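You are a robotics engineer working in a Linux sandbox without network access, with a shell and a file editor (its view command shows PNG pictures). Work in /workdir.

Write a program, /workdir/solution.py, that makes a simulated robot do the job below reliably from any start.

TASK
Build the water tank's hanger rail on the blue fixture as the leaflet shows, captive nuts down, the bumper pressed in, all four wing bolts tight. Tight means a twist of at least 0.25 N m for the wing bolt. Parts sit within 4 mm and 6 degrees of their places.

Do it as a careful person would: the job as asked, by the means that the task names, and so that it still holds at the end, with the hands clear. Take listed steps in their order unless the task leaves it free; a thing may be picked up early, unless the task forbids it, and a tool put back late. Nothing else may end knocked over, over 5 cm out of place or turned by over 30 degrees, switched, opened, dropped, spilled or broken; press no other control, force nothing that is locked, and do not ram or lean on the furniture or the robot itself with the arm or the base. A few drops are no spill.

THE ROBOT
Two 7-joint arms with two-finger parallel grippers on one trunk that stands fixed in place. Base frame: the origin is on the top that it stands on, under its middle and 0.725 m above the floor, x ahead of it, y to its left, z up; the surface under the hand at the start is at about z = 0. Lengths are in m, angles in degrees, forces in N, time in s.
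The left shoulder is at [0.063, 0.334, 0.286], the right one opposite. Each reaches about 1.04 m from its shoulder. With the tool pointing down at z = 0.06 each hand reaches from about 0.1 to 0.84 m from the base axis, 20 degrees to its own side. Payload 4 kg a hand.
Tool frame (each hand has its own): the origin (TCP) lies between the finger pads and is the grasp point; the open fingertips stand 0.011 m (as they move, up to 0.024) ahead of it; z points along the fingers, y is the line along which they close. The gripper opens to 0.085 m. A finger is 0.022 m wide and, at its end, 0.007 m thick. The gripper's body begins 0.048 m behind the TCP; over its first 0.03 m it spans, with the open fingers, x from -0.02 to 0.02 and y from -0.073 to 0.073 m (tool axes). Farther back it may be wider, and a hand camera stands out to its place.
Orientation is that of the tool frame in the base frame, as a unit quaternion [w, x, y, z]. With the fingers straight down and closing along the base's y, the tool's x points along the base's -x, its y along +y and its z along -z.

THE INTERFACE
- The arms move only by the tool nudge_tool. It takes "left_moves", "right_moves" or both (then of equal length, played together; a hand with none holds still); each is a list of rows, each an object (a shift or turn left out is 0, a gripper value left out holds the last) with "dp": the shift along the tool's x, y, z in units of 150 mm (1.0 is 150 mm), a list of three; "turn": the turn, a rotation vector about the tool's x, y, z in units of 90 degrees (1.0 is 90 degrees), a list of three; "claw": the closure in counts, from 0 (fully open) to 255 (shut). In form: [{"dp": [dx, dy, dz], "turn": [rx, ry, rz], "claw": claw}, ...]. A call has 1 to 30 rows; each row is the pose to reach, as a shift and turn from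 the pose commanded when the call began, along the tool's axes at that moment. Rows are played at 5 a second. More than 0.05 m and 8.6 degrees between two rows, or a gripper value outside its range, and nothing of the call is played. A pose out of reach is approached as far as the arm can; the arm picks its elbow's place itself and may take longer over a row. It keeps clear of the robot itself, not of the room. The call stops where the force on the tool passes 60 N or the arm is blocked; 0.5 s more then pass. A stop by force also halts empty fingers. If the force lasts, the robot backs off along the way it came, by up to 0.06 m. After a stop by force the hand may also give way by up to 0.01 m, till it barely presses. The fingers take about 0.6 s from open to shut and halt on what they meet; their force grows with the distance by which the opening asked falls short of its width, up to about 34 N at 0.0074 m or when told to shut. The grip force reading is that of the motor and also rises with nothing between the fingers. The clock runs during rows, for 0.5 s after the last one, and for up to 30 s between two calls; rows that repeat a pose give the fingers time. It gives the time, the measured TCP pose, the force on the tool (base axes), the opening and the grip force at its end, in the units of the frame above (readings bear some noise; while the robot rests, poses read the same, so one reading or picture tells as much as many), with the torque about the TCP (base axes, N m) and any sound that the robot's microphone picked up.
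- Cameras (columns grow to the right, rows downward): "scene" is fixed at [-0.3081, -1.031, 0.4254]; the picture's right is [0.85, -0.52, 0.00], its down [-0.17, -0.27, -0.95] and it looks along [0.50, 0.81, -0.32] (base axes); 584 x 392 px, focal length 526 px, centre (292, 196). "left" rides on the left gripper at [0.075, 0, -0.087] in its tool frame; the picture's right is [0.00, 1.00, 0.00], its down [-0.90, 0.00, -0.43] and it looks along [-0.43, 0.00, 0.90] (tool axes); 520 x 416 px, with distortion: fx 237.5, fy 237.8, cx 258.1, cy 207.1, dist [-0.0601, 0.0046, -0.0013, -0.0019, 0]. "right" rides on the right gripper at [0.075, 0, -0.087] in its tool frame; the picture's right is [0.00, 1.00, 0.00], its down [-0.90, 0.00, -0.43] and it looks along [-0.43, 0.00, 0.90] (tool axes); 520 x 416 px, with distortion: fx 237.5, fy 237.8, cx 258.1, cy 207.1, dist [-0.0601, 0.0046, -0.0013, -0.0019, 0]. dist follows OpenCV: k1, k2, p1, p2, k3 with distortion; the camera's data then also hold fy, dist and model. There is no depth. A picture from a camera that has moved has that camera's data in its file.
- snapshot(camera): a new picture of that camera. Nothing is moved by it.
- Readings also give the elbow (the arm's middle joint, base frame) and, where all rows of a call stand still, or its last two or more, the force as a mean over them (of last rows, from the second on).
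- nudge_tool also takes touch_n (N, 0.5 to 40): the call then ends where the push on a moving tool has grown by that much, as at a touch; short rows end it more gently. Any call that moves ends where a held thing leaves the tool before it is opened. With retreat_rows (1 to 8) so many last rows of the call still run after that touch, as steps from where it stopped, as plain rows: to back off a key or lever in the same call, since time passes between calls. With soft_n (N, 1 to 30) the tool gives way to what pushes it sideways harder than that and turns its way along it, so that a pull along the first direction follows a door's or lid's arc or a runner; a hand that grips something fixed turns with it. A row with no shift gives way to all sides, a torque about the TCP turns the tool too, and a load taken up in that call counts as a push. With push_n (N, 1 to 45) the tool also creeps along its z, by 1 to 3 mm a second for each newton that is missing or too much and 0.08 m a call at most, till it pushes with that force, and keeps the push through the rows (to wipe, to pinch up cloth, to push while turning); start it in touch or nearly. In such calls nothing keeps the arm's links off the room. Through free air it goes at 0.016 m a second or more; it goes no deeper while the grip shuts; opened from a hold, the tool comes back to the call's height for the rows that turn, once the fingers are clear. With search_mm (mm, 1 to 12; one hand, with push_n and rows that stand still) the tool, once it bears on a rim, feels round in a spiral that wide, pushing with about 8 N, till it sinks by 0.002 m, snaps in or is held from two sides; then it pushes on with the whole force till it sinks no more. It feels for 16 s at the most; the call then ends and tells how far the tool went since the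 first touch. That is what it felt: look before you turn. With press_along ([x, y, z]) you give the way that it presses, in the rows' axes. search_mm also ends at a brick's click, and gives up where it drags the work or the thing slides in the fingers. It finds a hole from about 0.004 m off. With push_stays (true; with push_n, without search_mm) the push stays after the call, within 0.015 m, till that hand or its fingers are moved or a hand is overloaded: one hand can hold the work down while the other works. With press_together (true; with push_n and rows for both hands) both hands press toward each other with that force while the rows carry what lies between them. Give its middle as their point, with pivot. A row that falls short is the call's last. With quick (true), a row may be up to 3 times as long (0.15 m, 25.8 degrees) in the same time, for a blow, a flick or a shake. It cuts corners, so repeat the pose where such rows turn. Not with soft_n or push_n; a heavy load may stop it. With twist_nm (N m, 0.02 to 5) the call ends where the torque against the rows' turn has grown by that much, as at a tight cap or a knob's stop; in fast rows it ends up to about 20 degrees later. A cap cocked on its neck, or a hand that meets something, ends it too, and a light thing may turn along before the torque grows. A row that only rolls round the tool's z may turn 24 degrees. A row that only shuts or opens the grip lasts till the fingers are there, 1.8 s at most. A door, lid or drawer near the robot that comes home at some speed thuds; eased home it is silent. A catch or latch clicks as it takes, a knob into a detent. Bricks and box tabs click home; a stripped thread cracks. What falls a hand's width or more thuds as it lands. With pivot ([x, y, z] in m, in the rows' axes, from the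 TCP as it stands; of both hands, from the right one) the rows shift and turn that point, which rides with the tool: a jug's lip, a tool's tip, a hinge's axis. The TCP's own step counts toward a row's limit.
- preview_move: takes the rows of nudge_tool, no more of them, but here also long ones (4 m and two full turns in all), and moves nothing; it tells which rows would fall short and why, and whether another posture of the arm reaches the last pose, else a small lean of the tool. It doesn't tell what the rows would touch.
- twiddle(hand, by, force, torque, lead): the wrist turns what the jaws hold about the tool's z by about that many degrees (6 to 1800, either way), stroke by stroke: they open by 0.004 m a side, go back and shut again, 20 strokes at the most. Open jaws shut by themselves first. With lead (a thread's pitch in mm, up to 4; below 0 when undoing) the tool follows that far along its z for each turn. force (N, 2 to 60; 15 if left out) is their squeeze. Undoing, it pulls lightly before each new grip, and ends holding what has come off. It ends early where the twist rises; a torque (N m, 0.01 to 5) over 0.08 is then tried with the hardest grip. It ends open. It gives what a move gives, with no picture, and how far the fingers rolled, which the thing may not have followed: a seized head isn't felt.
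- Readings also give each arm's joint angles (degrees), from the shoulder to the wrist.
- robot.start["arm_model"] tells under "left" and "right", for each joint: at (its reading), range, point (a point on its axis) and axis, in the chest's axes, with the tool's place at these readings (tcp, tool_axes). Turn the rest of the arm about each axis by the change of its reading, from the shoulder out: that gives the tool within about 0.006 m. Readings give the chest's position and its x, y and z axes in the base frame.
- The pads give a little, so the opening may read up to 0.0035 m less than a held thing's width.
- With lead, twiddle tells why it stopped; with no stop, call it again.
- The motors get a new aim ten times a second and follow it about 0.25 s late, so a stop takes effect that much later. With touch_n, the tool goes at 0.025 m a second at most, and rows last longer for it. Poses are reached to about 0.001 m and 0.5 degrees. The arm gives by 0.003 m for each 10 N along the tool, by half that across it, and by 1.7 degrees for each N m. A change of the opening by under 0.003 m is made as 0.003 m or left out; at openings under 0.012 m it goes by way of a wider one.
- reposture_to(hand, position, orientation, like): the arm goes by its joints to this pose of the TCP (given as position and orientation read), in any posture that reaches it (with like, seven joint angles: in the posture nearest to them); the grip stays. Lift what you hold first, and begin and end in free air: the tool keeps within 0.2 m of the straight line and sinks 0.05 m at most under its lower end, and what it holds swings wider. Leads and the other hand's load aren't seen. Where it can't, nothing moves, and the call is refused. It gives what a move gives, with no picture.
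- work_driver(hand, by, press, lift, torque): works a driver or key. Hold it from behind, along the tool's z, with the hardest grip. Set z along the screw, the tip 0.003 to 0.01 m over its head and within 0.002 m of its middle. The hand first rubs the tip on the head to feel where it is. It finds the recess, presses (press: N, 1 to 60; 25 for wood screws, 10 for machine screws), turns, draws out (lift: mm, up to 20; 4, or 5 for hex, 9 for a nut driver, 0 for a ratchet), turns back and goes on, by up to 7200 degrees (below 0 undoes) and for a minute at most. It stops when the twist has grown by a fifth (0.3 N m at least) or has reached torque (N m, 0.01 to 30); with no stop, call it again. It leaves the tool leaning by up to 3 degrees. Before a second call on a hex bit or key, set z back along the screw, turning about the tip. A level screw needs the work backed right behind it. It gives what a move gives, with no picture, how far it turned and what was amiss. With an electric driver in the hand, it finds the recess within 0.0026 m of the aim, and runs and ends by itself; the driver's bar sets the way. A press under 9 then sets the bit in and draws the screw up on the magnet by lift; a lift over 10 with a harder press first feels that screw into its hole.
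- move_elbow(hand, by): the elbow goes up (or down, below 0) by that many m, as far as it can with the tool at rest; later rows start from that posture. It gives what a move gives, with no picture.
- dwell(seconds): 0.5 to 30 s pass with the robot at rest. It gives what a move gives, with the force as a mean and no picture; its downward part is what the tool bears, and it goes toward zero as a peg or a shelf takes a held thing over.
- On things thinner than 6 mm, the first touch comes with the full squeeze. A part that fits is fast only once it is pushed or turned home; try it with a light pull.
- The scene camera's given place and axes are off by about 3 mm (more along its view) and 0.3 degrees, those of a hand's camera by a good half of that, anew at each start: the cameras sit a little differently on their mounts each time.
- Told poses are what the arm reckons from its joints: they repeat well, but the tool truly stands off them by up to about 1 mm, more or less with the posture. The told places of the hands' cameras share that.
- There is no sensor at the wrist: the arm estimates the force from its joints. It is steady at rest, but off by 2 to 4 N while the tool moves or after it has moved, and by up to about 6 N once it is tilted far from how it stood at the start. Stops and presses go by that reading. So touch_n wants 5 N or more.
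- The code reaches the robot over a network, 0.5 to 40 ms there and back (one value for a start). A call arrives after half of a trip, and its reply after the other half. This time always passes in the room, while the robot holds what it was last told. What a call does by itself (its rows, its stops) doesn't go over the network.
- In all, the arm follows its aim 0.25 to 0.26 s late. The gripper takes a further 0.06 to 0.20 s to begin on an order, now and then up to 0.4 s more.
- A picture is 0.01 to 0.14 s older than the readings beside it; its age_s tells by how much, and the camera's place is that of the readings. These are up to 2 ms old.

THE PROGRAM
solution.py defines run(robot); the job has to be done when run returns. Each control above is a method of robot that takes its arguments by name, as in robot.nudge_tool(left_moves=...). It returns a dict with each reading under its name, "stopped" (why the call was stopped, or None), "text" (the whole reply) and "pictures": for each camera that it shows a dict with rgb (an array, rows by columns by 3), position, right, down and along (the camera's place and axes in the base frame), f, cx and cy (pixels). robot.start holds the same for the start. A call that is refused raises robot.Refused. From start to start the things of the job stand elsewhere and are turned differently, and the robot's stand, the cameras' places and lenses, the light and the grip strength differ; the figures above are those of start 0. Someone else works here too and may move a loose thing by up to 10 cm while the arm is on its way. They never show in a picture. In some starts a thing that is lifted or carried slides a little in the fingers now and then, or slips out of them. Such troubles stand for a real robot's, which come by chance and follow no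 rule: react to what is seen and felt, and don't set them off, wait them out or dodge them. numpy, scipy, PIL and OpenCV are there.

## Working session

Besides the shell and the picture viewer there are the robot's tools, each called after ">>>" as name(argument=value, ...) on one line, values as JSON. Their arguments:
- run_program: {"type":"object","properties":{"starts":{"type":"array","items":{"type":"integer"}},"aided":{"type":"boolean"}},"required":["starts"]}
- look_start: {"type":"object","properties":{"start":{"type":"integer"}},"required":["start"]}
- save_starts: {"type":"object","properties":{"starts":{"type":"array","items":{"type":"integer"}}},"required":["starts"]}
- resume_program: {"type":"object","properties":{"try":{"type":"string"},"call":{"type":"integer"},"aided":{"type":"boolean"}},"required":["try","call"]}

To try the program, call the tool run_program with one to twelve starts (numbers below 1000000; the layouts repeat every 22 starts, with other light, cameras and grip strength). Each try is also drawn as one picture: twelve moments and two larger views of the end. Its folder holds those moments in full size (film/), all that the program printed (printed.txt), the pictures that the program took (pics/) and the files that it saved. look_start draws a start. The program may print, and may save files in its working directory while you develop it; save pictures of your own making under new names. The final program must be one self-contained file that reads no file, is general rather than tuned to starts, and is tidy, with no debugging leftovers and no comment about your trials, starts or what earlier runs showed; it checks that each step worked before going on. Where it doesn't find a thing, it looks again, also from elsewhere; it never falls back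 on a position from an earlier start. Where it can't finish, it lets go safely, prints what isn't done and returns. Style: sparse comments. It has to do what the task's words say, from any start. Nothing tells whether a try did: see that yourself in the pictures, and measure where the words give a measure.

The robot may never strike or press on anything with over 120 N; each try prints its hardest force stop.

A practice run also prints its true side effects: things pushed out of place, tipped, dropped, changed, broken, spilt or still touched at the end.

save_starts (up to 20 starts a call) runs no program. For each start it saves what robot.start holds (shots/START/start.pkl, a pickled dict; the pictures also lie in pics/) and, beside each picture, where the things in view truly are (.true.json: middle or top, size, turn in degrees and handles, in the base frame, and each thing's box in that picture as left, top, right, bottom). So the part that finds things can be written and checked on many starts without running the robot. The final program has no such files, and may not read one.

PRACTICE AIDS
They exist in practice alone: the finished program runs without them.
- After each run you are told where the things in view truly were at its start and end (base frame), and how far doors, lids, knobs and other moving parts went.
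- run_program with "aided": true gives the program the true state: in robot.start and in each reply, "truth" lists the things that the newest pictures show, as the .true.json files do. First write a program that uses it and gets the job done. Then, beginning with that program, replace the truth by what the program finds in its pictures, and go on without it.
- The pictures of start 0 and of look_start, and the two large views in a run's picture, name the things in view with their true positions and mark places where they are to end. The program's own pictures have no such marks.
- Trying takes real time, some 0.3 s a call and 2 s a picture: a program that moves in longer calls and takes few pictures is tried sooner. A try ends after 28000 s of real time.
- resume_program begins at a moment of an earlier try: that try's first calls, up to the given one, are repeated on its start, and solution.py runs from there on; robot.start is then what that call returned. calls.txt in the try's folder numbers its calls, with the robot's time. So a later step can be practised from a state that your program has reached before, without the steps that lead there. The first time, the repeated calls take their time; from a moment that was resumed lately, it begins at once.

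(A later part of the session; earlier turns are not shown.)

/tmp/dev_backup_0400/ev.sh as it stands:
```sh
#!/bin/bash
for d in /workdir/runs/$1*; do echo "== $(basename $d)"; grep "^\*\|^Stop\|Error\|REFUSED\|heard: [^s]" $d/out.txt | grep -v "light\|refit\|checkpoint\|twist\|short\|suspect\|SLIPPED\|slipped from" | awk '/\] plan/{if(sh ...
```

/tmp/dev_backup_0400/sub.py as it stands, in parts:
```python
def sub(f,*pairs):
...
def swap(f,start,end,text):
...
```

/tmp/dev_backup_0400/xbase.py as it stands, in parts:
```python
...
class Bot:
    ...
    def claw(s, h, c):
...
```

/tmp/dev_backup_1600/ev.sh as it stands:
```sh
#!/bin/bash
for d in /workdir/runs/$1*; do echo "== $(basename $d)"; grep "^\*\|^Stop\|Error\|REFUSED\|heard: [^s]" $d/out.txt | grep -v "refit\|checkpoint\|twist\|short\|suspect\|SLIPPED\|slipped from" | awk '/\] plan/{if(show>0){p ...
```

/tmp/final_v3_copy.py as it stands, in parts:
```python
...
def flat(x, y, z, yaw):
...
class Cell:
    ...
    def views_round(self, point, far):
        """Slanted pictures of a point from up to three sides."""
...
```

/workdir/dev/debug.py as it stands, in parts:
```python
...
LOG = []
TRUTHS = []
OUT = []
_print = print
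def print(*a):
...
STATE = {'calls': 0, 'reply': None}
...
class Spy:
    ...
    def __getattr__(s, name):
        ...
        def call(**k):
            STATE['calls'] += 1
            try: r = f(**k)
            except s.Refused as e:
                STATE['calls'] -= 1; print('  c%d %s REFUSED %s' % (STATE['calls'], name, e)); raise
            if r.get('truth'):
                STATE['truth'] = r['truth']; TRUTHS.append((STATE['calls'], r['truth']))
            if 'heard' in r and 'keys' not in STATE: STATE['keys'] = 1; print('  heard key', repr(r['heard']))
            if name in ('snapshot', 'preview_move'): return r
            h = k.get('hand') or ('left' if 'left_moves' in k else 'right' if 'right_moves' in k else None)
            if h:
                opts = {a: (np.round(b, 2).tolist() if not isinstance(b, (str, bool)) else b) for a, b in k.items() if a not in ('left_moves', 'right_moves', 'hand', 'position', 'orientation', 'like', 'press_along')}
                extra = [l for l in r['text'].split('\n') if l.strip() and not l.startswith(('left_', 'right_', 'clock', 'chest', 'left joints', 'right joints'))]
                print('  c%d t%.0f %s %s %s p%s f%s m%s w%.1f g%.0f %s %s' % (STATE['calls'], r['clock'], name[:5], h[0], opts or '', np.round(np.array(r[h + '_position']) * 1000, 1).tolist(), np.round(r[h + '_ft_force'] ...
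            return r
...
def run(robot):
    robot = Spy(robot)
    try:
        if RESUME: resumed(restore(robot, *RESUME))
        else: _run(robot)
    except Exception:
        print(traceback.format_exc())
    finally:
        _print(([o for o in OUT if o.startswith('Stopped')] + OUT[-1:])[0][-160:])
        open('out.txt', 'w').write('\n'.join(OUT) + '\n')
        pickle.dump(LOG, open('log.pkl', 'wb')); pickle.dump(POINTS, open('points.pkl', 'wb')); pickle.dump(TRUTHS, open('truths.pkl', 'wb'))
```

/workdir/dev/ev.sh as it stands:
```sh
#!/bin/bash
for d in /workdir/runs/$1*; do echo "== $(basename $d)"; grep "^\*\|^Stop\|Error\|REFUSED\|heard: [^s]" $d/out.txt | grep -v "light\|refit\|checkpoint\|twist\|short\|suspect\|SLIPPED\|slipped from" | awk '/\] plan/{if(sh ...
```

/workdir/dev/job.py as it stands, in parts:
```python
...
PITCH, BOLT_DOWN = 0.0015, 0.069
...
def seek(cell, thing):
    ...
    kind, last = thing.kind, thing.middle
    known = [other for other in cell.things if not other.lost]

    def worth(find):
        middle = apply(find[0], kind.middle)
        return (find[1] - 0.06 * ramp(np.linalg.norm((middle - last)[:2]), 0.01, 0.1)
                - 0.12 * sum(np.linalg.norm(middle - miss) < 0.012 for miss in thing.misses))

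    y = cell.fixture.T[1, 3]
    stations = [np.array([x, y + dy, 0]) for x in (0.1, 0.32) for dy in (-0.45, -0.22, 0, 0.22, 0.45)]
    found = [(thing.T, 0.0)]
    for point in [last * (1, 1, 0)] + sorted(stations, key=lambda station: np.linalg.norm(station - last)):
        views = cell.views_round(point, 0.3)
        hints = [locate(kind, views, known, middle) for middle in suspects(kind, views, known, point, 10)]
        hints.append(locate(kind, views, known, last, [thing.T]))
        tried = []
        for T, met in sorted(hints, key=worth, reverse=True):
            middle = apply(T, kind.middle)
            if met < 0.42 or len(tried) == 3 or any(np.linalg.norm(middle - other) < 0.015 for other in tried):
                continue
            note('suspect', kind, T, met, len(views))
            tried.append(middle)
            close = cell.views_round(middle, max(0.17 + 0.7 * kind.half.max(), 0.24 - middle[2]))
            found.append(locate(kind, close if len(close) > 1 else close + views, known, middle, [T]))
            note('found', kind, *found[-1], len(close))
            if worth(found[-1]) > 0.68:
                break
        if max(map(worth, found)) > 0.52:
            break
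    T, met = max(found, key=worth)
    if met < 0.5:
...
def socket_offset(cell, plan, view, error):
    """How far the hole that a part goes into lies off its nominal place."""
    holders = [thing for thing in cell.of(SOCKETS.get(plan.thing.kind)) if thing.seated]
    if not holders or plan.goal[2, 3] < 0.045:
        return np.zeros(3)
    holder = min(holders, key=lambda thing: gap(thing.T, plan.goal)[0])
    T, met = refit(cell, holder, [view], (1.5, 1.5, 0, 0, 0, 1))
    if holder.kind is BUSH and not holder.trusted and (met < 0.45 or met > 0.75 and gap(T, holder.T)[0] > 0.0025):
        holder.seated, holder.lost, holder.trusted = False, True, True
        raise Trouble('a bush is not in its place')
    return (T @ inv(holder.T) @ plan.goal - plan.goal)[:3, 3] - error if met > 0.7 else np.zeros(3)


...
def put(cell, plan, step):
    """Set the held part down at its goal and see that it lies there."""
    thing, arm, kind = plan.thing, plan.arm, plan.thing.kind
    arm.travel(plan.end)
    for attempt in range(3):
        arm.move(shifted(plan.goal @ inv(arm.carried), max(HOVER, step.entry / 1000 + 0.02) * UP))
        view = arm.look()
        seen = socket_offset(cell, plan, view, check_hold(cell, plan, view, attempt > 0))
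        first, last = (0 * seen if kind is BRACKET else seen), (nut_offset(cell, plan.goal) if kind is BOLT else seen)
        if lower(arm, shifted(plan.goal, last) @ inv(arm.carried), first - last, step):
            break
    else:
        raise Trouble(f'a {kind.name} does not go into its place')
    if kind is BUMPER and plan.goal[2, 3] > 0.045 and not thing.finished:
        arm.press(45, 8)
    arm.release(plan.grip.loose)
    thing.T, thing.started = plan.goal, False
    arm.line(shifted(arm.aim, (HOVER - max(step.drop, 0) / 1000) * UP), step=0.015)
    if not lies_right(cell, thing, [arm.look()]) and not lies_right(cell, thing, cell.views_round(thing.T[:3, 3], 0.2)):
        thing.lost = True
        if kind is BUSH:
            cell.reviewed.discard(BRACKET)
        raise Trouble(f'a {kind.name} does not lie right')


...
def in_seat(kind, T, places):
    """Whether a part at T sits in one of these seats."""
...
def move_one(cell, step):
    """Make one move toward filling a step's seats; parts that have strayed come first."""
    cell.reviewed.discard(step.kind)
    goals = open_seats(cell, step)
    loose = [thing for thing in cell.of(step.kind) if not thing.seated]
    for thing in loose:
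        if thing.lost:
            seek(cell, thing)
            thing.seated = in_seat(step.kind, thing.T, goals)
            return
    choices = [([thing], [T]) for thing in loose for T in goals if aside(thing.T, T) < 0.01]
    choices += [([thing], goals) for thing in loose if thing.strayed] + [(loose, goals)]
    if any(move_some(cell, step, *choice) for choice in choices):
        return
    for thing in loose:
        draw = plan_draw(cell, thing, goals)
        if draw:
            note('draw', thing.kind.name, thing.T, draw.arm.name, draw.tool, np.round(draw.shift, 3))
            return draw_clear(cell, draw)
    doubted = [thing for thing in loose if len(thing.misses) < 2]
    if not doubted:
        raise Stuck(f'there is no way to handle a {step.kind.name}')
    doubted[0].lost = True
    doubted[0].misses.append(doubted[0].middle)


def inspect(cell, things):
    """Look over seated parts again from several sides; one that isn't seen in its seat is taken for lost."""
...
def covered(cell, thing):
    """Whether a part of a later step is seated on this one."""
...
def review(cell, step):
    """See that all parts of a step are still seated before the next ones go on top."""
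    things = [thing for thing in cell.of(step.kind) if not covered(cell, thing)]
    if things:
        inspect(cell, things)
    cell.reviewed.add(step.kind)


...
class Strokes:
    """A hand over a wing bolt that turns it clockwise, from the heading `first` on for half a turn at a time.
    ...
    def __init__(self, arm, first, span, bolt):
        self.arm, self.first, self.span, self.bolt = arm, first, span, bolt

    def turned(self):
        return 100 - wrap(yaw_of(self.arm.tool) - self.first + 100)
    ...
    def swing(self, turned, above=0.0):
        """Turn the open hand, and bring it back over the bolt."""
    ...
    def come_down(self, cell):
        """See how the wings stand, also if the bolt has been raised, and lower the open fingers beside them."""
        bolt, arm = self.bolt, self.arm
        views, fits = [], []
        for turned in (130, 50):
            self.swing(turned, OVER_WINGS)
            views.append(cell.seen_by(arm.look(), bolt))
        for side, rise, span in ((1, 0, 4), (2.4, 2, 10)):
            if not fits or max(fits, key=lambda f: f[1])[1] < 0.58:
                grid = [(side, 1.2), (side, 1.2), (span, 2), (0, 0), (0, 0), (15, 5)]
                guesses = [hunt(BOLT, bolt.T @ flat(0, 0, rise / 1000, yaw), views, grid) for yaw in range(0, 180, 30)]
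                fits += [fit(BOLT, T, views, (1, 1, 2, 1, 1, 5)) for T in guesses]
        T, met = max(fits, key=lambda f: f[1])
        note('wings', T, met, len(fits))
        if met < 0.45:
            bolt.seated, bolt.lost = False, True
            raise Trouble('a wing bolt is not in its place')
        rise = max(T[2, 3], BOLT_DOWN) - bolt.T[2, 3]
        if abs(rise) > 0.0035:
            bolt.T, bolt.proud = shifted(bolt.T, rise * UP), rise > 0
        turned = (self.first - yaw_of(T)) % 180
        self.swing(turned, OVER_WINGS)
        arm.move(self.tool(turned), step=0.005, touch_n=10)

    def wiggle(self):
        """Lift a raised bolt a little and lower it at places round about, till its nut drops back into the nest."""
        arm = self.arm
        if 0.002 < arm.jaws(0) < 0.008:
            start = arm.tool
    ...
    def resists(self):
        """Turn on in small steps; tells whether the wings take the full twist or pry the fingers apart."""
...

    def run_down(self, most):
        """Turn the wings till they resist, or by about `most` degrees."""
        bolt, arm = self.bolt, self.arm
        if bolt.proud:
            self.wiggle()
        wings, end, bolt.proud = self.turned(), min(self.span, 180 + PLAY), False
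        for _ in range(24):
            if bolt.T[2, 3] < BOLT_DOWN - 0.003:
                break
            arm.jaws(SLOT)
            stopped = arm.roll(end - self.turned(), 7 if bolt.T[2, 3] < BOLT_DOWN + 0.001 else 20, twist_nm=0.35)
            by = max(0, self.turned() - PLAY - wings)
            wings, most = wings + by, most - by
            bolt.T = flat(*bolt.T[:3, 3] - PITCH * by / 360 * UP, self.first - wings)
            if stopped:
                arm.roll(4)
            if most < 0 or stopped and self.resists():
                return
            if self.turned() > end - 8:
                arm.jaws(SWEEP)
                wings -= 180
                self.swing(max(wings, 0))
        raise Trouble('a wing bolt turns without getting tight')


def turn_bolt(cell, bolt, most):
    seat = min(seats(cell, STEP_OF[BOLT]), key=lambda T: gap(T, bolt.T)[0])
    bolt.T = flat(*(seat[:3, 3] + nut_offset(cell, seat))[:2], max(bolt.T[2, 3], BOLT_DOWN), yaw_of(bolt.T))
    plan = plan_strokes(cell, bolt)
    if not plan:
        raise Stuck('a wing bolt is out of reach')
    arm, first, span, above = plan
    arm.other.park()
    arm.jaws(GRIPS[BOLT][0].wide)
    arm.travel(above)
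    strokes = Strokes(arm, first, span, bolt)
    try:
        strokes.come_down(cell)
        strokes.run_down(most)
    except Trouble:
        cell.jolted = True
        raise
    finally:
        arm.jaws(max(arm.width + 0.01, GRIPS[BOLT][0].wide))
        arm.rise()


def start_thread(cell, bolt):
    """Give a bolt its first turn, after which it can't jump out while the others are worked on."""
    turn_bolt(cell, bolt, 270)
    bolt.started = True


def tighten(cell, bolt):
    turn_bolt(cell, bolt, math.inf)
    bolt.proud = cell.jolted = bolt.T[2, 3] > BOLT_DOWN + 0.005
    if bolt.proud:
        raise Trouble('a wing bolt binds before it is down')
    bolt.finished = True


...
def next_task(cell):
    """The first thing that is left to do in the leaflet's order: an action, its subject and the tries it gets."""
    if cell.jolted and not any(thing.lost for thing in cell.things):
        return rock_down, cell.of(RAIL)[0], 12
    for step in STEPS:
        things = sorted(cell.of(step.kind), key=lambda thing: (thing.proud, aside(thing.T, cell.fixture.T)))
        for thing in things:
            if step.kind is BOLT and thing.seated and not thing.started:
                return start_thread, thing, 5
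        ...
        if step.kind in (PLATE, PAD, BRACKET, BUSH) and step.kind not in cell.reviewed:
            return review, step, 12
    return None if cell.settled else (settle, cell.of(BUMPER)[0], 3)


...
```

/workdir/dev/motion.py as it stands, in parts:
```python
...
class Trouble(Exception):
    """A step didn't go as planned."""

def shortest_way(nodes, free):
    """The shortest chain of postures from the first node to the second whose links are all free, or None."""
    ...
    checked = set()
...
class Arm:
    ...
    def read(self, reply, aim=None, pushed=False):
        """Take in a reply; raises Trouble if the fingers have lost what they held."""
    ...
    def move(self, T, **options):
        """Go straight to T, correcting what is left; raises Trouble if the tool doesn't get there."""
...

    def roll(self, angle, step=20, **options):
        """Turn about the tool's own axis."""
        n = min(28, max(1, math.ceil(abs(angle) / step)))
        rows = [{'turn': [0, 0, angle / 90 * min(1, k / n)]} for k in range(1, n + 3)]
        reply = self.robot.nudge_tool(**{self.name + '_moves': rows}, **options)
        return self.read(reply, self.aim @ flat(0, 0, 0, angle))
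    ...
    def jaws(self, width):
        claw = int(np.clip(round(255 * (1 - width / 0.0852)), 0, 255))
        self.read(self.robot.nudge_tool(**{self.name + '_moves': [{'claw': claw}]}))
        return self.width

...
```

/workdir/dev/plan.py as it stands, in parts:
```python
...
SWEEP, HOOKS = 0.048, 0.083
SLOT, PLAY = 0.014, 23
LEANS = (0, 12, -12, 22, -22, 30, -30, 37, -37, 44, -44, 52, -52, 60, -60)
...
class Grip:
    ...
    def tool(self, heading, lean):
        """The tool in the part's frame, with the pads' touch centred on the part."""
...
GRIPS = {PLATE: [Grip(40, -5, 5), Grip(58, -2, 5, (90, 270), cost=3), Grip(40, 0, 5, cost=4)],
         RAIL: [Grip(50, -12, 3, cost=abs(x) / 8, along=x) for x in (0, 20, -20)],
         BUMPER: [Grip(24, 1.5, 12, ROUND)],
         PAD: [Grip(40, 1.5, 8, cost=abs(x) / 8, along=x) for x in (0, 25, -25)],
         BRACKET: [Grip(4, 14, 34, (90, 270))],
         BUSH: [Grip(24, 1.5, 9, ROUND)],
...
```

```bash
cd /workdir; cut -c1-260 runs/070_start221/out.txt | tail -n +3 | sed 's/ g[01] $//; s/, /,/g; s/\.0\b//g' | head -150
```

```text
1 jaws dt1.1 r0.7 p[209.4,350.6,119.2] yaw-30 f[0,-1,0] m[0.04,-0.06,-0.17] w48.1
2 roll-180 dt3.8 r2.1 p[209.5,350.3,119.6] yaw150 f[1,-0,0] m[-0.08,0.12,-0.16] w48.1
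3 go dt0.9 r0.5 p[209.5,350.3,119.5] yaw150 f[1,-0,0] m[-0.08,0.13,-0.16] w48.1
4 jaws dt1.2 r0.6 p[209.5,350.3,119.5] yaw150 f[1,-0,1] m[-0.08,0.12,-0.15] w14.1
5 jaws dt1.1 r3.7 p[209.6,350.4,119.5] yaw150 f[2,-0,1] m[0.05,0.12,-0.18] w4.4 g40 
    -> brac(209 305 74|90 t0) bolt(209 351 73|150 t0)
6 go dt1.2 r7.1 p[209.2,350.5,122.4] yaw150 f[2,-0,-3] m[-0.04,0.27,-0.3] w4.4 g40 
    -> bolt(209 351 76|150 t0)
7 go dt1.2 r5.1 p[209.1,350.8,119.6] yaw150 f[2,-1,2] m[-0.05,0.19,-0.33] w4.4 g40 
    -> bolt(209 351 73|150 t0)
8 jaws dt1.4 r3.3 p[209.3,350.6,118.6] yaw150 f[1,-1,-0] m[0.08,0.06,-0.13] w14.1
    -> bush(209 350 61|-165 t0)
9 start20 dt1.7 r3.9 p[208.8,350.7,118.9] yaw131 f[2,-0,-1] m[-0.1,0.38,-0.18] w14.1
    -> bolt(209 351 73|130 t0)
10 dwell dt1.5 r0.9 p[209.1,350.8,119.1] yaw130 f[2,-0,-2] m[-0.08,0.35,-0.16] w14.1
11 jaws dt0.9 r3.7 p[209.1,350.6,119.1] yaw131 f[2,-2,-1] m[-0.04,0.34,-0.1] w4.4 g40 
    -> bolt(209 351 73|131 t0)
12 go dt1.3 r7.2 p[208.8,350.7,122.7] yaw130 f[2,0,-0] m[-0.08,0.36,-0.17] w4.4 g40 
    -> bolt(209 351 76|131 t0)
13 go dt1.1 r6.6 p[209.7,350.5,119.1] yaw130 f[0,-0,-0] m[-0.16,0.05,-0.07] w4.4 g39 
    -> pad(210 124 53|90 t0) brac(210 124 74|-90 t0) pad(210 305 53|90 t0) brac(210 305 74|90 t0) bush(210 260 61|-105 t0) bush(210 350 61|-166 t0) bush(210 79 61|-120 t0) bush(210 169 61|-128 t0) bolt(210 351.
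14 jaws dt0.9 r1.9 p[210.4,350.6,119.9] yaw130 f[1,0,-0] m[-0.12,0.16,-0.05] w14.1
15 start25 dt1.8 r4 p[210.2,350.4,119.5] yaw105 f[3,0,-2] m[-0.04,0.58,-0.19] w14.1
    -> bolt(210 351 73|106 t0)
16 dwell dt1.5 r0.8 p[210.1,350.7,119.8] yaw105 f[3,-0,-2] m[-0.07,0.39,-0.18] w14.1
17 jaws dt0.9 r3.5 p[209.9,350.7,119.8] yaw105 f[2,-0,-2] m[-0.1,0.38,-0.16] w4.4 g40 
    -> brac(211 305 74|90 t0) bush(211 260 61|-105 t0) bush(210 169 61|-129 t0) bolt(210 351 73|105 t0)
18 go dt1.2 r6.1 p[209.9,350.6,119.8] yaw105 f[3,1,-8] m[-0.05,0.37,-0.16] w4.4 g40 
19 go dt1.1 r4.6 p[209.4,350.3,120.7] yaw105 f[2,-1,-9] m[0.08,0.14,-0.07] w4.4 g40 
    -> rail(210 214 40|-90 t0) pad(210 304 54|90 t0) brac(210 305 75|90 t0) bush(210 260 61|-105 t0) bush(209 169 61|-128 t0) bolt(210 350 74|105 t0) bump(210 214 54|83 t0)
20 jaws dt1.5 r4.2 p[209.5,350.6,121.2] yaw105 f[2,1,0] m[-0.05,0.34,0.03] w14.1
    -> pad(210 305 53|90 t0) brac(210 305 74|90 t0) bolt(210 351 73|105 t0)
21 start30 dt1.8 r5.1 p[209.1,350.9,123.2] yaw76 f[1,-1,-1] m[-0.03,0.12,-0.18] w14.1
    -> bolt(210 350 73|76 t0)
22 dwell dt1.6 r0.9 p[209.2,350.8,123.1] yaw75 f[2,-0,-0] m[-0.08,0.25,-0.15] w14.1
23 jaws dt0.9 r3.9 p[209.3,350.8,123.1] yaw75 f[2,-0,-0] m[-0.16,0.17,-0.14] w4.4 g39 
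    -> pad(209 124 53|90 t0) bush(209 350 61|-166 t0) bolt(209 350 73|76 t0)
24 go dt0.9 r5 p[209.3,350.8,123.1] yaw75 f[2,-0,-0] m[-0.16,0.17,-0.14] w4.4 g40 
25 go dt1.1 r6.8 p[209.3,350.8,123] yaw75 f[1,-2,4] m[-0.23,0.2,-0.14] w4.4 g40 
26 jaws dt1.8 r4.3 p[209.3,350.8,123] yaw75 f[1,-0,-0] m[-0.14,0.19,-0.16] w14.1
27 start45 dt2.2 r8.1 p[209.1,350,120] yaw31 f[0,-1,-0] m[-0.05,-0.01,-0.31] w14.1
    -> bolt(209 350 73|31 t0)
28 dwell dt1.5 r0.9 p[209.2,349.8,119.7] yaw30 f[0,-1,-0] m[-0.05,-0.02,-0.3] w14.1
29 jaws dt1 r3.1 p[209.2,349.8,119.7] yaw30 f[0,-0,0] m[-0.05,-0.02,-0.32] w4.4 g40 
    -> bolt(210 350 73|30 t0)
30 go dt1.1 r5.7 p[209.6,349.8,120] yaw30 f[-0,-2,-6] m[-0.1,0.04,-0.3] w4.4 g39 
    -> rail(211 214 40|-90 t0) pad(210 124 53|90 t0) bush(211 260 61|-105 t0) bush(210 350 61|-166 t0) bush(210 169 61|-128 t0) bump(211 214 54|83 t0)
31 go dt0.9 r3.8 p[209.7,350,120] yaw30 f[0,-3,-7] m[-0.18,0.1,-0.26] w4.4 g40 
    -> rail(211 215 40|-90 t0) bump(211 215 54|83 t0)
32 jaws dt1.7 r5.2 p[209.8,350.1,120.5] yaw30 f[2,0,-2] m[0.01,0.26,-0.13] w14.1
    -> brac(210 125 74|-90 t0) bush(210 169 61|-129 t0)
done False
```

```bash
cd /workdir; mkdir -p /tmp/v3src && cp dev/*.py /tmp/v3src/; cat dev/sub.py dev/mk.sh; python3 - <<'EOF'
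exec(open('/workdir/dev/sub.py').read())
sub('motion.py',('''    def roll(self, angle, step=20, **options):
        """Turn about the tool's own axis."""
        n = min(28, max(1, math.ceil(abs(angle) / step)))
        rows = [{'turn': [0, 0, angle / 90 * min(1, k / n)]} for k in range(1, n + 3)]
''','''    def roll(self, angle, step=20, width=None, **options):
        """Turn about the tool's own axis; the fingers then go straight to `width`, if it is given."""
        n = min(28, max(1, math.ceil(abs(angle) / step)))
        rows = [{'turn': [0, 0, angle / 90 * min(1, k / n)]} for k in range(1, n + 3)]
        if width:
            rows[-1]['claw'] = claw(width)
'''),('''        claw = int(np.clip(round(255 * (1 - width / 0.0852)), 0, 255))
        self.read(self.robot.nudge_tool(**{self.name + '_moves': [{'claw': claw}]}))
''','''        self.read(self.robot.nudge_tool(**{self.name + '_moves': [{'claw': claw(width)}]}))
'''),('''def shortest_way(''','''def claw(width):
    return int(np.clip(round(255 * (1 - width / 0.0852)), 0, 255))


def shortest_way('''))
sub('plan.py',('SLOT, PLAY = 0.014, 23','SLOT, PLAY, CATCH = 0.014, 23, 65'))
sub('job.py',('''        self.arm, self.first, self.span, self.bolt = arm, first, span, bolt
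''','''        self.arm, self.first, self.span, self.bolt = arm, first, span, bolt
        self.wings = 0.0
'''),('''        arm.move(self.tool(turned), step=0.005, touch_n=10)

''','''        arm.move(self.tool(turned), step=0.005, touch_n=10)
        if bolt.proud:
            self.wiggle()
        self.wings, bolt.proud = self.turned(), False

'''))
swap('job.py','    def run_down(self, most):','def turn_bolt(','''    def stroke(self, most, step, **options):
        """Turn the wings by `most` degrees or as far as the hand goes; returns how far, and why it was stopped."""
        bolt, arm, end = self.bolt, self.arm, min(self.span, 180 + PLAY)
        if self.turned() > end - 8:
            arm.jaws(SWEEP)
            self.wings -= 180
            self.swing(max(self.wings, 0))
        arm.jaws(SLOT)
        stopped = arm.roll(min(end, self.wings + PLAY + most) - self.turned(), step, **options)
        by = max(0, self.turned() - PLAY - self.wings)
        self.wings += by
        bolt.T = flat(*bolt.T[:3, 3] - PITCH * by / 360 * UP, self.first - self.wings)
        return by, stopped

    def catch(self):
        """Turn just till the thread takes and let go at once, since a stack that is still loose is easily jolted."""
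        left = CATCH
        for _ in range(3):
            left -= self.stroke(left, 23, width=GRIPS[BOLT][0].wide)[0]
            if left < 12:
                return
        raise Trouble('a wing bolt does not turn')

    def run_down(self):
        """Turn the wings till they resist."""
        for _ in range(26):
            above = self.bolt.T[2, 3] - BOLT_DOWN
            if above < -0.003:
                break
            if self.stroke(360, 7 if above < 0.001 else 20, twist_nm=0.35)[1]:
                self.arm.roll(4)
                if self.resists():
                    return
        raise Trouble('a wing bolt turns without getting tight')


''')
sub('job.py',('def turn_bolt(cell, bolt, most):','def turn_bolt(cell, bolt, work):'),('        strokes.run_down(most)\n','        work(strokes)\n'),
('''    """Give a bolt its first turn, after which it can't jump out while the others are worked on."""
    turn_bolt(cell, bolt, 270)
''','''    """Start a bolt in its nut, after which it can't jump out while the others are worked on."""
    cell.reviewed.discard(BUSH)
    turn_bolt(cell, bolt, Strokes.catch)
'''),('turn_bolt(cell, bolt, math.inf)','turn_bolt(cell, bolt, Strokes.run_down)'),
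('''    """See that all parts of a step are still seated before the next ones go on top."""
    things = [thing for thing in cell.of(step.kind) if not covered(cell, thing)]
    if things:
        inspect(cell, things)
    cell.reviewed.add(step.kind)
''','''    """See that all parts of a step are still seated; if one isn't, those under it are looked over too."""
    things = [thing for thing in cell.of(step.kind) if not covered(cell, thing)]
    if things:
        inspect(cell, things)
    cell.reviewed.add(step.kind)
    if any(thing.lost for thing in things):
        cell.reviewed.clear()
'''),('            return review, step, 12','            return review, step, 20'),
('''            thing.seated = in_seat(step.kind, thing.T, goals)
            return
''','''            thing.seated = in_seat(step.kind, thing.T, goals)
            cell.jolted |= step.kind is not BOLT and not thing.seated and any(bolt.started for bolt in cell.of(BOLT))
            return
'''),
('''        holder.seated, holder.lost, holder.trusted = False, True, True
''','''        holder.seated, holder.lost, holder.trusted = False, True, True
        cell.reviewed.clear()
'''),
('''        if kind is BUSH:
            cell.reviewed.discard(BRACKET)
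''','''        cell.reviewed.clear()
'''),
('''    y = cell.fixture.T[1, 3]
    stations = [np.array([x, y + dy, 0]) for x in (0.1, 0.32)''','''    def pictures(point, far):
        with contextlib.suppress(Trouble):
            return cell.views_round(point, far)
        return []

    y = cell.fixture.T[1, 3]
    stations = [np.array([x, y + dy, 0]) for x in (0.1, 0.32)'''),
('''        views = cell.views_round(point, 0.3)
''','''        views = pictures(point, 0.3)
        if not views:
            continue
'''),('close = cell.views_round(middle, max(','close = pictures(middle, max('))
sub('debug.py',("            STATE['calls'] += 1\n","            STATE['calls'] += 1; t0 = time.time()\n"),("            if r.get('truth'):\n","            REAL.append((STATE['calls'], name, r.get('clock'), time.time() - t0))\n            if r.get('truth'):\n"),("TRUTHS = []\n","TRUTHS = []\nREAL = []\n"),("pickle.dump(TRUTHS, open('truths.pkl', 'wb'))","pickle.dump(TRUTHS, open('truths.pkl', 'wb')); pickle.dump(REAL, open('real.pkl', 'wb'))"))
EOF
grep -n "class Strokes" -A135 dev/job.py | sed -n 1,50p; grep -n "def next_task" -A20 dev/job.py
```

```text
def sub(f,*pairs):
    f='/workdir/dev/'+f; s=open(f).read()
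    for a,b in pairs:
        assert s.count(a)==1,(f,a,s.count(a))
        s=s.replace(a,b)
    open(f,'w').write(s)
def swap(f,start,end,text):
    f='/workdir/dev/'+f; s=open(f).read()
    a=s.index(start); b=s.index(end,a+1) if end else len(s)
    open(f,'w').write(s[:a]+text+s[b:])
#!/bin/bash
cd /workdir; cat dev/{kin,solids,shapes,vision,search,motion,plan,cell,job,debug}.py "$@" > solution.py; python3 -c "
import solution" && rm -rf __pycache__
441:class Strokes:
442-    """A hand over a wing bolt that turns it clockwise, from the heading `first` on for half a turn at a time.
443-
444-    The fingers stay SLOT apart and take the wings along after PLAY degrees, so that they don't rock the stack.
445-    """
446-
447-    def __init__(self, arm, first, span, bolt):
448-        self.arm, self.first, self.span, self.bolt = arm, first, span, bolt
449-        self.wings = 0.0
450-
451-    def turned(self):
452-        return 100 - wrap(yaw_of(self.arm.tool) - self.first + 100)
453-
454-    def tool(self, turned, above=0.0):
455-        x, y, z = self.bolt.T[:3, 3]
456-        return flat(x, y, max(z, BOLT_DOWN) + above + 0.0015, self.first - turned) @ GRIPS[BOLT][0].tool(0, 0)
457-
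458-    def swing(self, turned, above=0.0):
459-        """Turn the open hand, and bring it back over the bolt."""
460-        if self.arm.roll(turned - self.turned()):
461-            raise Trouble('the hand met something beside a wing bolt')
462-        self.arm.move(self.tool(turned, above))
463-
464-    def come_down(self, cell):
465-        """See how the wings stand, also if the bolt has been raised, and lower the open fingers beside them."""
466-        bolt, arm = self.bolt, self.arm
467-        views, fits = [], []
468-        for turned in (130, 50):
469-            self.swing(turned, OVER_WINGS)
470-            views.append(cell.seen_by(arm.look(), bolt))
471-        for side, rise, span in ((1, 0, 4), (2.4, 2, 10)):
472-            if not fits or max(fits, key=lambda f: f[1])[1] < 0.58:
473-                grid = [(side, 1.2), (side, 1.2), (span, 2), (0, 0), (0, 0), (15, 5)]
474-                guesses = [hunt(BOLT, bolt.T @ flat(0, 0, rise / 1000, yaw), views, grid) for yaw in range(0, 180, 30)]
475-                fits += [fit(BOLT, T, views, (1, 1, 2, 1, 1, 5)) for T in guesses]
476-        T, met = max(fits, key=lambda f: f[1])
477-        note('wings', T, met, len(fits))
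478-        if met < 0.45:
479-            bolt.seated, bolt.lost = False, True
480-            raise Trouble('a wing bolt is not in its place')
481-        rise = max(T[2, 3], BOLT_DOWN) - bolt.T[2, 3]
482-        if abs(rise) > 0.0035:
483-            bolt.T, bolt.proud = shifted(bolt.T, rise * UP), rise > 0
484-        turned = (self.first - yaw_of(T)) % 180
485-        self.swing(turned, OVER_WINGS)
486-        arm.move(self.tool(turned), step=0.005, touch_n=10)
487-        if bolt.proud:
488-            self.wiggle()
489-        self.wings, bolt.proud = self.turned(), False
490-
595:def next_task(cell):
596-    """The first thing that is left to do in the leaflet's order: an action, its subject and the tries it gets."""
597-    if cell.jolted and not any(thing.lost for thing in cell.things):
598-        return rock_down, cell.of(RAIL)[0], 12
599-    for step in STEPS:
600-        things = sorted(cell.of(step.kind), key=lambda thing: (thing.proud, aside(thing.T, cell.fixture.T)))
601-        for thing in things:
602-            if step.kind is BOLT and thing.seated and not thing.started:
603-                return start_thread, thing, 5
604-        if open_seats(cell, step):
605-            return move_one, step, 3 * len(step.places) + 12
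606-        for thing in things:
607-            if step.kind in FINISHES and not thing.finished:
608-                return FINISHES[step.kind], thing, 5
609-        if step.kind in (PLATE, PAD, BRACKET, BUSH) and step.kind not in cell.reviewed:
610-            return review, step, 20
611-    return None if cell.settled else (settle, cell.of(BUMPER)[0], 3)
612-
613-
614-def let_go(arm):
615-    """Set down whatever the hand holds, right where it is, and lift the open hand."""
```

```bash
cd /workdir; python3 - <<'EOF'
exec(open('/workdir/dev/sub.py').read())
sub('plan.py',('0.014, 23, 65','0.014, 23, 75'))
sub('job.py',('if left < 12:','if left < 10:'))
EOF
dev/mk.sh; python3 -m pyflakes solution.py 2>/dev/null | head
```

```text
(no output)
```

>>> run_program(starts=[219,221,223], aided=true)

```text
start 219: the program ran to its end; ended at 2588 s after 1137 calls; force stops 0; side effects: none; picture: runs/071_start219/film.png
truly, at the start (base frame, m): welded anchor plate middle [0.071, 0.577, 0.021], turned -83.0 degrees; welded anchor plate middle [0.082, 0.488, 0.021], turned -83.0 degrees; channel rail middle [0.352, 0.249, 0.009], turned -97.0 degrees; rubber pad middle [0.294, 0.549, 0.004], turned -73.0 degrees; strap bracket middle [0.316, -0.097, 0.017], turned -85.0 degrees; rubber pad middle [0.4, 0.52, 0.004], turned -103.0 degrees; strap bracket middle [0.391, -0.09, 0.017], turned -79.0 degrees; flanged bush middle [0.135, -0.076, 0.03], turned -88.0 degrees; flanged bush middle [0.137, -0.129, 0.03], turned -88.0 degrees; flanged bush middle [0.139, -0.183, 0.03], turned -88.0 degrees; flanged bush middle [0.141, -0.237, 0.03], turned -88.0 degrees; wing bolt middle [0.197, -0.073, 0.036], turned -88.0 degrees; wing bolt middle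 [0.199, -0.127, 0.036], turned -88.0 degrees; wing bolt middle [0.201, -0.181, 0.036], turned -88.0 degrees; wing bolt middle [0.203, -0.235, 0.036], turned -88.0 degrees; rubber bumper middle [0.352, -0.234, 0.021], turned -75.0 degrees
truly, at the end (base frame, m): channel rail middle [0.21, 0.214, 0.04], turned -90.0 degrees; rubber pad middle [0.211, 0.305, 0.053], turned 90.0 degrees; strap bracket middle [0.209, 0.125, 0.074], turned -90.0 degrees; rubber pad middle [0.21, 0.125, 0.053], turned -88.0 degrees; strap bracket middle [0.211, 0.305, 0.074], turned -91.0 degrees; flanged bush middle [0.21, 0.08, 0.06], turned -73.0 degrees; flanged bush middle [0.209, 0.17, 0.06], turned -137.0 degrees; wing bolt middle [0.21, 0.26, 0.064], turned -156.0 degrees; wing bolt middle [0.21, 0.35, 0.064], turned 110.0 degrees; wing bolt middle [0.209, 0.17, 0.064], turned -68.0 degrees; wing bolt middle [0.209, 0.08, 0.064], turned -150.0 degrees; rubber bumper middle [0.21, 0.214, 0.054], turned -75.0 degrees; parts board middle [0.116, 0.538, 0.012], turned -83.0 degrees; parts board middle [0.353, -0.234, 0.008], turned -75.0 degrees; carton of hose clips middle [0.565, -0.205, 0.055], turned -85.0 degrees
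The hanger rail is built; its wing bolts took 0.61, 0.64, 0.63, 0.66 N m.

start 221: the program ran to its end; ended at 2896 s after 1448 calls; force stops 0; side effects: none; picture: runs/071_start221/film.png
truly, at the start (base frame, m): welded anchor plate middle [0.229, 0.598, 0.021], turned -116.0 degrees; welded anchor plate middle [0.189, 0.518, 0.021], turned -116.0 degrees; channel rail middle [0.355, 0.246, 0.009], turned -88.0 degrees; rubber pad middle [0.321, 0.529, 0.004], turned -102.0 degrees; strap bracket middle [0.328, -0.036, 0.017], turned -97.0 degrees; rubber pad middle [0.42, 0.565, 0.004], turned -85.0 degrees; strap bracket middle [0.427, -0.111, 0.017], turned -108.0 degrees; flanged bush middle [0.178, -0.042, 0.03], turned -108.0 degrees; flanged bush middle [0.161, -0.094, 0.03], turned -108.0 degrees; flanged bush middle [0.144, -0.145, 0.03], turned -108.0 degrees; flanged bush middle [0.127, -0.196, 0.03], turned -108.0 degrees; wing bolt middle [0.236, -0.062, 0.036], turned -108.0 degrees; wing bolt middle [0.22, -0.113, 0.036], turned -108.0 degrees; wing bolt middle [0.203, -0.164, 0.036], turned -108.0 degrees; wing bolt middle [0.186, -0.216, 0.036], turned -108.0 degrees; rubber bumper middle [0.341, -0.184, 0.021], turned -124.0 degrees
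truly, at the end (base frame, m): channel rail middle [0.21, 0.215, 0.047], turned -90.0 degrees; rubber pad middle [0.211, 0.125, 0.063], turned 91.0 degrees; strap bracket middle [0.211, 0.126, 0.084], turned -88.0 degrees; rubber pad middle [0.21, 0.306, 0.056], turned 89.0 degrees; strap bracket middle [0.21, 0.306, 0.077], turned 89.0 degrees; flanged bush middle [0.211, 0.081, 0.072], turned 67.0 degrees; flanged bush middle [0.209, 0.171, 0.069], turned -134.0 degrees; wing bolt middle [0.209, 0.261, 0.069], turned -149.0 degrees; wing bolt middle [0.211, 0.081, 0.076], turned -174.0 degrees; wing bolt middle [0.209, 0.35, 0.065], turned 101.0 degrees; wing bolt middle [0.208, 0.17, 0.072], turned 160.0 degrees; rubber bumper middle [0.21, 0.215, 0.061], turned -33.0 degrees; parts board middle [0.173, 0.576, 0.012], turned -116.0 degrees; parts board middle [0.341, -0.184, 0.008], turned -124.0 degrees; carton of hose clips middle [0.565, -0.205, 0.055], turned -85.0 degrees
Stopped: too many tries with a wing bolt

start 223: the program ran to its end; ended at 1876 s after 953 calls; force stops 0; side effects: none; picture: runs/071_start223/film.png
truly, at the start (base frame, m): welded anchor plate middle [0.112, 0.197, 0.021], turned -88.0 degrees; welded anchor plate middle [0.115, 0.107, 0.021], turned -88.0 degrees; welded anchor plate middle [0.192, 0.199, 0.021], turned -88.0 degrees; welded anchor plate middle [0.195, 0.109, 0.021], turned -88.0 degrees; channel rail middle [0.336, -0.203, 0.009], turned -93.0 degrees; rubber pad middle [0.32, 0.104, 0.004], turned -100.0 degrees; strap bracket middle [0.302, -0.463, 0.017], turned -66.0 degrees; rubber pad middle [0.43, 0.139, 0.004], turned -108.0 degrees; strap bracket middle [0.421, -0.477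, 0.017], turned -85.0 degrees; flanged bush middle [0.113, -0.436, 0.03], turned -106.0 degrees; flanged bush middle [0.099, -0.488, 0.03], turned -106.0 degrees; flanged bush middle [0.084, -0.54, 0.03], turned -106.0 degrees; flanged bush middle [0.07, -0.592, 0.03], turned -106.0 degrees; wing bolt middle [0.173, -0.453, 0.036], turned -106.0 degrees; wing bolt middle [0.159, -0.505, 0.036], turned -106.0 degrees; wing bolt middle [0.144, -0.557, 0.036], turned -106.0 degrees
truly, at the end (base frame, m): channel rail middle [0.21, -0.184, 0.04], turned -90.0 degrees; rubber pad middle [0.21, -0.275, 0.053], turned -92.0 degrees; strap bracket middle [0.21, -0.275, 0.074], turned -90.0 degrees; rubber pad middle [0.21, -0.095, 0.053], turned -91.0 degrees; strap bracket middle [0.21, -0.095, 0.074], turned -91.0 degrees; flanged bush middle [0.21, -0.32, 0.06], turned -107.0 degrees; flanged bush middle [0.211, -0.23, 0.06], turned -46.0 degrees; flanged bush middle [0.211, -0.14, 0.06], turned -77.0 degrees; wing bolt middle [0.21, -0.32, 0.064], turned -18.0 degrees; wing bolt middle [0.21, -0.23, 0.064], turned -57.0 degrees; wing bolt middle [0.21, -0.05, 0.064], turned -9.0 degrees; wing bolt middle [0.211, -0.14, 0.064], turned -41.0 degrees; rubber bumper middle [0.21, -0.184, 0.054], turned 71.0 degrees; parts board middle [0.12, -0.522, 0.015], turned -105.0 degrees; carton of tank straps middle [0.565, 0.225, 0.05], turned -92.0 degrees; parts board middle [0.153, 0.153, 0.012], turned -88.0 degrees
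The hanger rail is built; its wing bolts took 0.76, 0.52, 0.79, 0.59 N m.
```

```bash
cd /workdir; dev/ev.sh 071 150 | cut -c1-170 | head -90; python3 dev/js.py 071 | head -20
```

```text
== 071_start219
  c153 t376 repos r  p[259.8, 237.5, 152.7] f[-1.0, -1.0, 1.0] m[-0.01, -0.06, -0.08] w0.0 g28 STOP stopped (right hand): the held thing left the tool
[c176 p38] found rail (299.8 240.6 20.6|80.2 t12.0) met 0.91 views 3 [0.5 0.2 -0.8 y-0 t12]
[c176 p38] plan rail right lean 12 grip 50 from (299.8 240.6 20.6|80.2 t12.0) to (209.7 214.8 46.0|90.1 t0.0)
[c299 p59] square right 0 -0.0250
[c308 p60] square right 0 0.0250
[c332 p64] plan bush right lean -12 grip 24 from (135.8 -129.7 30.0|92.5 t0.0) to (209.6 259.8 61.0|30.1 t0.0)
[c380 p73] TROUBLE a bush does not lie right
[c410 p82] found bush (210.2 168.9 64.6|103.9 t9.5) met 0.95 views 3 [-0.3 -0.0 -0.1 y-55 t9]
[c410 p82] plan bush right lean 0 grip 24 from (210.2 168.9 64.6|103.9 t9.5) to (209.7 169.8 61.0|90.1 t0.0)
[c460 p91] TROUBLE a bush does not lie right
[c482 p97] found bush (209.7 347.5 63.7|-102.6 t0.0) met 0.98 views 3 [0.3 1.5 -0.2 y-59 t9]
[c482 p97] plan bush left lean 0 grip 24 from (138.2 -183.6 30.0|92.5 t0.0) to (209.9 79.8 61.0|105.1 t0.0)
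[c544 p112] found bush (209.9 347.4 62.4|0.0 t0.0) met 0.95 views 3 [0.1 1.6 1.1 y18 t9]
[c588 p124] found bush (209.9 348.3 63.7|-52.1 t6.0) met 0.95 views 3 [0.1 0.6 -0.2 y70 t9]
[c588 p124] plan bush right lean 12 grip 24 from (209.9 348.3 63.7|-52.1 t6.0) to (209.5 349.8 61.0|-44.9 t0.0)
[c647 p135] wings (208.9 351.1 76.2|-29.3 t0.2) 0.7021 6
[c672 p138] plan wing bolt left lean -12 grip 4 from (200.1 -180.9 41.0|92.5 t0.0) to (209.7 169.8 78.0|135.1 t0.0)
[c700 p143] wings (210.4 169.8 76.8|134.7 t0.4) 0.6315 6
[c720 p146] plan wing bolt right lean 0 grip 4 from (195.4 -73.0 41.0|92.5 t0.0) to (209.6 259.8 78.0|45.1 t0.0)
[c747 p151] wings (210.0 259.5 77.1|45.2 t0.2) 0.7075 6
[c767 p154] plan wing bolt left lean 0 grip 4 from (202.5 -234.9 41.0|92.5 t0.0) to (209.9 79.8 78.0|60.1 t0.0)
[c795 p159] wings (209.7 79.3 76.1|59.6 t0.2) 0.6877 6
[c816 p161] wings (210.1 259.5 76.6|-29.8 t0.2) 0.6640 6
[c895 p163] wings (208.9 170.8 75.8|60.6 t0.0) 0.7051 6
[c975 p165] wings (209.6 80.3 74.9|164.8 t0.2) 0.6473 6
[c1050 p167] wings (210.3 350.9 76.7|74.5 t0.6) 0.7293 6
[c1130 p167] proud -0.0008
== 071_start221
[c95 p23] found plate (190.2 517.2 25.4|63.6 t0.0) met 0.92 views 3 [-0.2 0.8 -0.7 y0 t0]
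[c95 p23] plan plate left lean -12 grip 40 from (190.2 517.2 25.4|63.6 t0.0) to (209.5 80.0 41.0|-90.0 t0.0)
[c168 p36] TROUBLE a rail is not where it should be
[c191 p42] found rail (395.7 181.0 16.1|93.0 t0.4) met 0.98 views 3 [0.4 -0.0 -1.1 y0 t0]
[c191 p42] draw rail (395.7 181.0 16.1|93.0 t0.4) left (405.1 -2.2 33.4|93.0 t180.0) [-0.003  0.055  0.   ]
[c220 p49] found rail (394.3 233.7 16.2|92.6 t0.4) met 0.96 views 3 [-0.3 0.3 -1.2 y0 t0]
[c220 p49] draw rail (394.3 233.7 16.2|92.6 t0.4) right (427.0 235.1 30.6|-177.4 t143.0) [-0.035 -0.002  0.   ]
[c255 p56] found rail (363.7 231.8 15.0|93.3 t0.0) met 0.99 views 3 [0.3 0.2 0.0 y-0 t0]
[c255 p56] plan rail right lean 12 grip 50 from (363.7 231.8 15.0|93.3 t0.0) to (209.6 215.0 46.0|90.0 t0.0)
[c379 p77] square right 0 -0.0250
[c388 p78] square right 0 -0.0250
[c412 p82] plan bush right lean 12 grip 24 from (159.3 -92.9 30.0|71.8 t0.0) to (209.6 350.0 61.0|15.0 t0.0)
[c499 p97] TROUBLE a bush does not lie right
[c519 p103] found bush (210.1 79.3 65.2|103.2 t4.4) met 0.87 views 3 [-0.1 -0.3 0.3 y-43 t5]
[c519 p103] plan bush left lean -12 grip 24 from (210.1 79.3 65.2|103.2 t4.4) to (209.5 80.0 61.0|120.0 t0.0)
[c585 p117] wings (209.1 349.9 76.3|-30.1 t0.2) 0.7708 6
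[c610 p120] plan wing bolt left lean 12 grip 4 from (184.4 -214.9 41.0|71.8 t0.0) to (209.5 170.0 78.0|15.0 t0.0)
[c638 p125] wings (209.7 169.1 74.7|14.3 t0.2) 0.7019 6
[c663 p128] plan wing bolt right lean 0 grip 4 from (235.1 -61.0 41.0|71.8 t0.0) to (209.6 260.0 78.0|90.0 t0.0)
[c690 p133] wings (209.0 259.4 76.7|90.3 t0.6) 0.7570 6
[c710 p136] plan wing bolt left lean 0 grip 4 from (218.2 -112.3 41.0|71.8 t0.0) to (209.5 80.0 78.0|60.0 t0.0)
[c738 p141] wings (209.7 80.5 76.7|60.1 t0.2) 0.7307 6
[c759 p143] wings (209.0 259.3 76.4|15.2 t0.1) 0.6305 6
[c836 p145] wings (210.0 169.6 76.1|120.0 t0.1) 0.6844 6
[c916 p147] wings (210.3 350.9 76.1|78.1 t0.4) 0.6878 6
[c999 p149] wings (210.6 80.0 76.1|167.8 t0.3) 0.7192 6
[c1069 p149] proud 0.0074
[c1090 p152] wings (211.9 258.2 64.5|106.1 t0.4) 0.6286 12
[c1114 p155] wings (208.8 262.0 73.3|72.3 t0.3) 0.6599 12
[c1120 p155] wiggle 0.0000 0.0000 0.0000
[c1122 p155] wiggle 0.0015 0.0000 0.0000
[c1124 p155] wiggle 0.0008 0.0013 0.0000
[c1126 p155] wiggle -0.0007 0.0013 0.0000
[c1128 p155] wiggle -0.0015 0.0000 0.0000
[c1130 p155] wiggle -0.0008 -0.0013 0.0000
[c1132 p155] wiggle 0.0008 -0.0013 0.0000
[c1134 p155] wiggle 0.0021 -0.0021 -0.0003
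[c1136 p155] wiggle -0.0000 -0.0030 -0.0001
[c1138 p155] wiggle -0.0021 -0.0021 -0.0001
[c1140 p155] wiggle -0.0030 0.0000 0.0003
[c1142 p155] wiggle -0.0021 0.0021 0.0003
[c1144 p155] wiggle 0.0000 0.0030 0.0002
[c1146 p155] wiggle 0.0021 0.0021 0.0003
[c1148 p155] wiggle 0.0030 0.0000 0.0003
[c1171 p157] wings (209.6 170.2 71.9|178.6 t0.4) 0.6431 6
[c1188 p159] wings (209.4 350.7 68.7|102.7 t0.4) 0.7285 6
[c1205 p161] wings (210.4 80.8 76.8|17.9 t0.4) 0.6531 12
[c1211 p161] wiggle 0.0000 0.0000 0.0002
[c1213 p161] wiggle 0.0015 0.0000 0.0003
[c1215 p161] wiggle 0.0008 0.0013 0.0002
[c1217 p161] wiggle -0.0007 0.0013 0.0000
[c1219 p161] wiggle -0.0015 0.0000 -0.0001
[c1221 p161] wiggle -0.0008 -0.0013 -0.0001
[c1223 p161] wiggle 0.0008 -0.0013 -0.0001
[c1225 p161] wiggle 0.0021 -0.0021 0.0004
[c1227 p161] wiggle -0.0000 -0.0030 0.0004
[c1229 p161] wiggle -0.0021 -0.0021 0.0002
[c1231 p161] wiggle -0.0030 0.0000 0.0001
[c1233 p161] wiggle -0.0021 0.0021 0.0000
[c1235 p161] wiggle 0.0000 0.0030 0.0001
[c1237 p161] wiggle 0.0021 0.0021 0.0001
159 strokes
071_start221 c926 r dt2 z72 yaw-55 [  0.7   0.4 -46.4] hand4.8 part9.3 bush STOP 14.1
z 64:0/15 65:0/11 66:0/14 67:0/12 68:0/11 69:0/16 70:0/12 71:0/11 72:1/40 73:0/13 75:0/4
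off 0.0:0/11 0.5:0/66 1.0:1/60 1.5:0/14 2.0:0/5 2.5:0/1 3.0:0/1 4.5:0/1
dz -48:0/7 -47:0/70 -46:1/54 -45:0/4 -44:0/6 -43:0/5 -42:0/3 -41:0/2 -40:0/5 -39:0/3
arm l:0/40 r:1/119
dt 0:0/1 1:0/15 2:1/12 3:0/36 4:0/66 5:0/17 6:0/3 7:0/5 8:0/3 12:0/1
w 13:0/1 14:1/154 15:0/4
```

```bash
cd /workdir; python3 dev/tt.py 071_start221 2.5 8 | awk '{n=substr($1,2)+0; if (n>330) print}' | cut -c1-260 | head -70
```

```text
1448 truths
c353 brac@-110(0 0 40|0 t0)
c358 brac@305(0 0 -29|0 t0)
c359 brac@305(0 0 -14|0 t0)
c375 brac@125(1 1 -28|0 t0)
c376 brac@126(0 -1 -14|0 t0)
c426 bush@349(-2 1 -31|0 t0)
c427 bush@350(2 -1 -10|0 t8)
c446 bush@170(-1 1 -32|0 t0)
c447 bush@171(0 -1 -12|2 t0)
c465 bush@260(0 2 -32|0 t0)
c466 bush@262(0 -2 -12|0 t0)
c485 bush@80(0 1 -32|0 t0)
c486 bush@81(0 -2 -9|0 t5)
c528 bush@80(0 0 20|0 t5)
c529 bush@80(0 0 20|17 t1)
c532 bush@80(0 1 -30|0 t1)
c533 bush@81(0 -1 -14|0 t0)
c573 bush@349(-1 1 -3|0 t0) bolt@350(-1 0 -16|0 t0)
c574 bolt@350(0 0 -27|0 t0)
c575 bolt@350(2 -1 -5|0 t0)
c590 bolt@349(0 1 0|-25 t0)
c623 bolt@170(0 0 -16|0 t0)
c624 bolt@170(0 0 -27|0 t0)
c625 bolt@170(0 -1 -5|0 t0)
c678 bolt@259(-1 0 -17|0 t0)
c679 bolt@259(1 0 -27|0 t0)
c680 bolt@259(-1 0 -5|0 t0)
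c723 bolt@80(0 0 -16|0 t0)
c724 bolt@80(1 0 -28|0 t0)
c725 bolt@80(0 0 -4|0 t0)
c748 bolt@80(0 0 0|-17 t0)
c824 bolt@260(0 0 0|-26 t0)
c825 bolt@260(0 0 0|-13 t0)
c901 bolt@170(0 0 0|-26 t0)
c926 plat@260(-2 0 9|0 t1) rail@214(-1 1 8|0 t1) pad@124(0 1 8|1 t1) brac@125(2 0 8|2 t1) pad@305(0 1 8|-1 t1) brac@305(1 0 8|-2 t1) bush@260(-1 0 9|2 t1) bush@350(0 0 9|0 t1) bush@80(2 0 9|9 t1) bush@169(-2 1 9|1 t1) bolt@260(-1 0 8|0 t1) bolt@170(-2 0 8|3 t1
c929 bolt@350(1 1 1|-137 t4)
c930 bolt@351(-1 0 -1|2 t1)
c944 bush@350(0 0 0|-21 t1)
c954 bush@350(0 0 0|-24 t1)
c964 bush@350(0 0 0|-25 t1)
c984 bolt@350(0 0 0|-11 t1)
c1009 bush@80(0 1 0|-33 t1)
c1014 bush@81(0 0 0|-27 t1)
c1019 bush@80(0 0 0|-12 t1)
c1024 bush@80(0 1 0|-36 t1)
c1029 bush@80(0 1 0|-13 t1)
c1034 bush@81(0 0 0|-30 t1)
c1039 bush@81(0 0 0|-30 t1)
c1079 plat@80(0 0 3|0 t1) pad@306(0 0 -3|0 t1) brac@305(-1 1 -3|0 t1) bush@350(0 0 -4|1 t1) bolt@350(0 0 -4|0 t1)
c1153 bolt@261(0 0 0|-19 t2)
c1156 bolt@261(0 0 0|-14 t2)
c1159 bolt@261(0 0 0|-9 t2)
```

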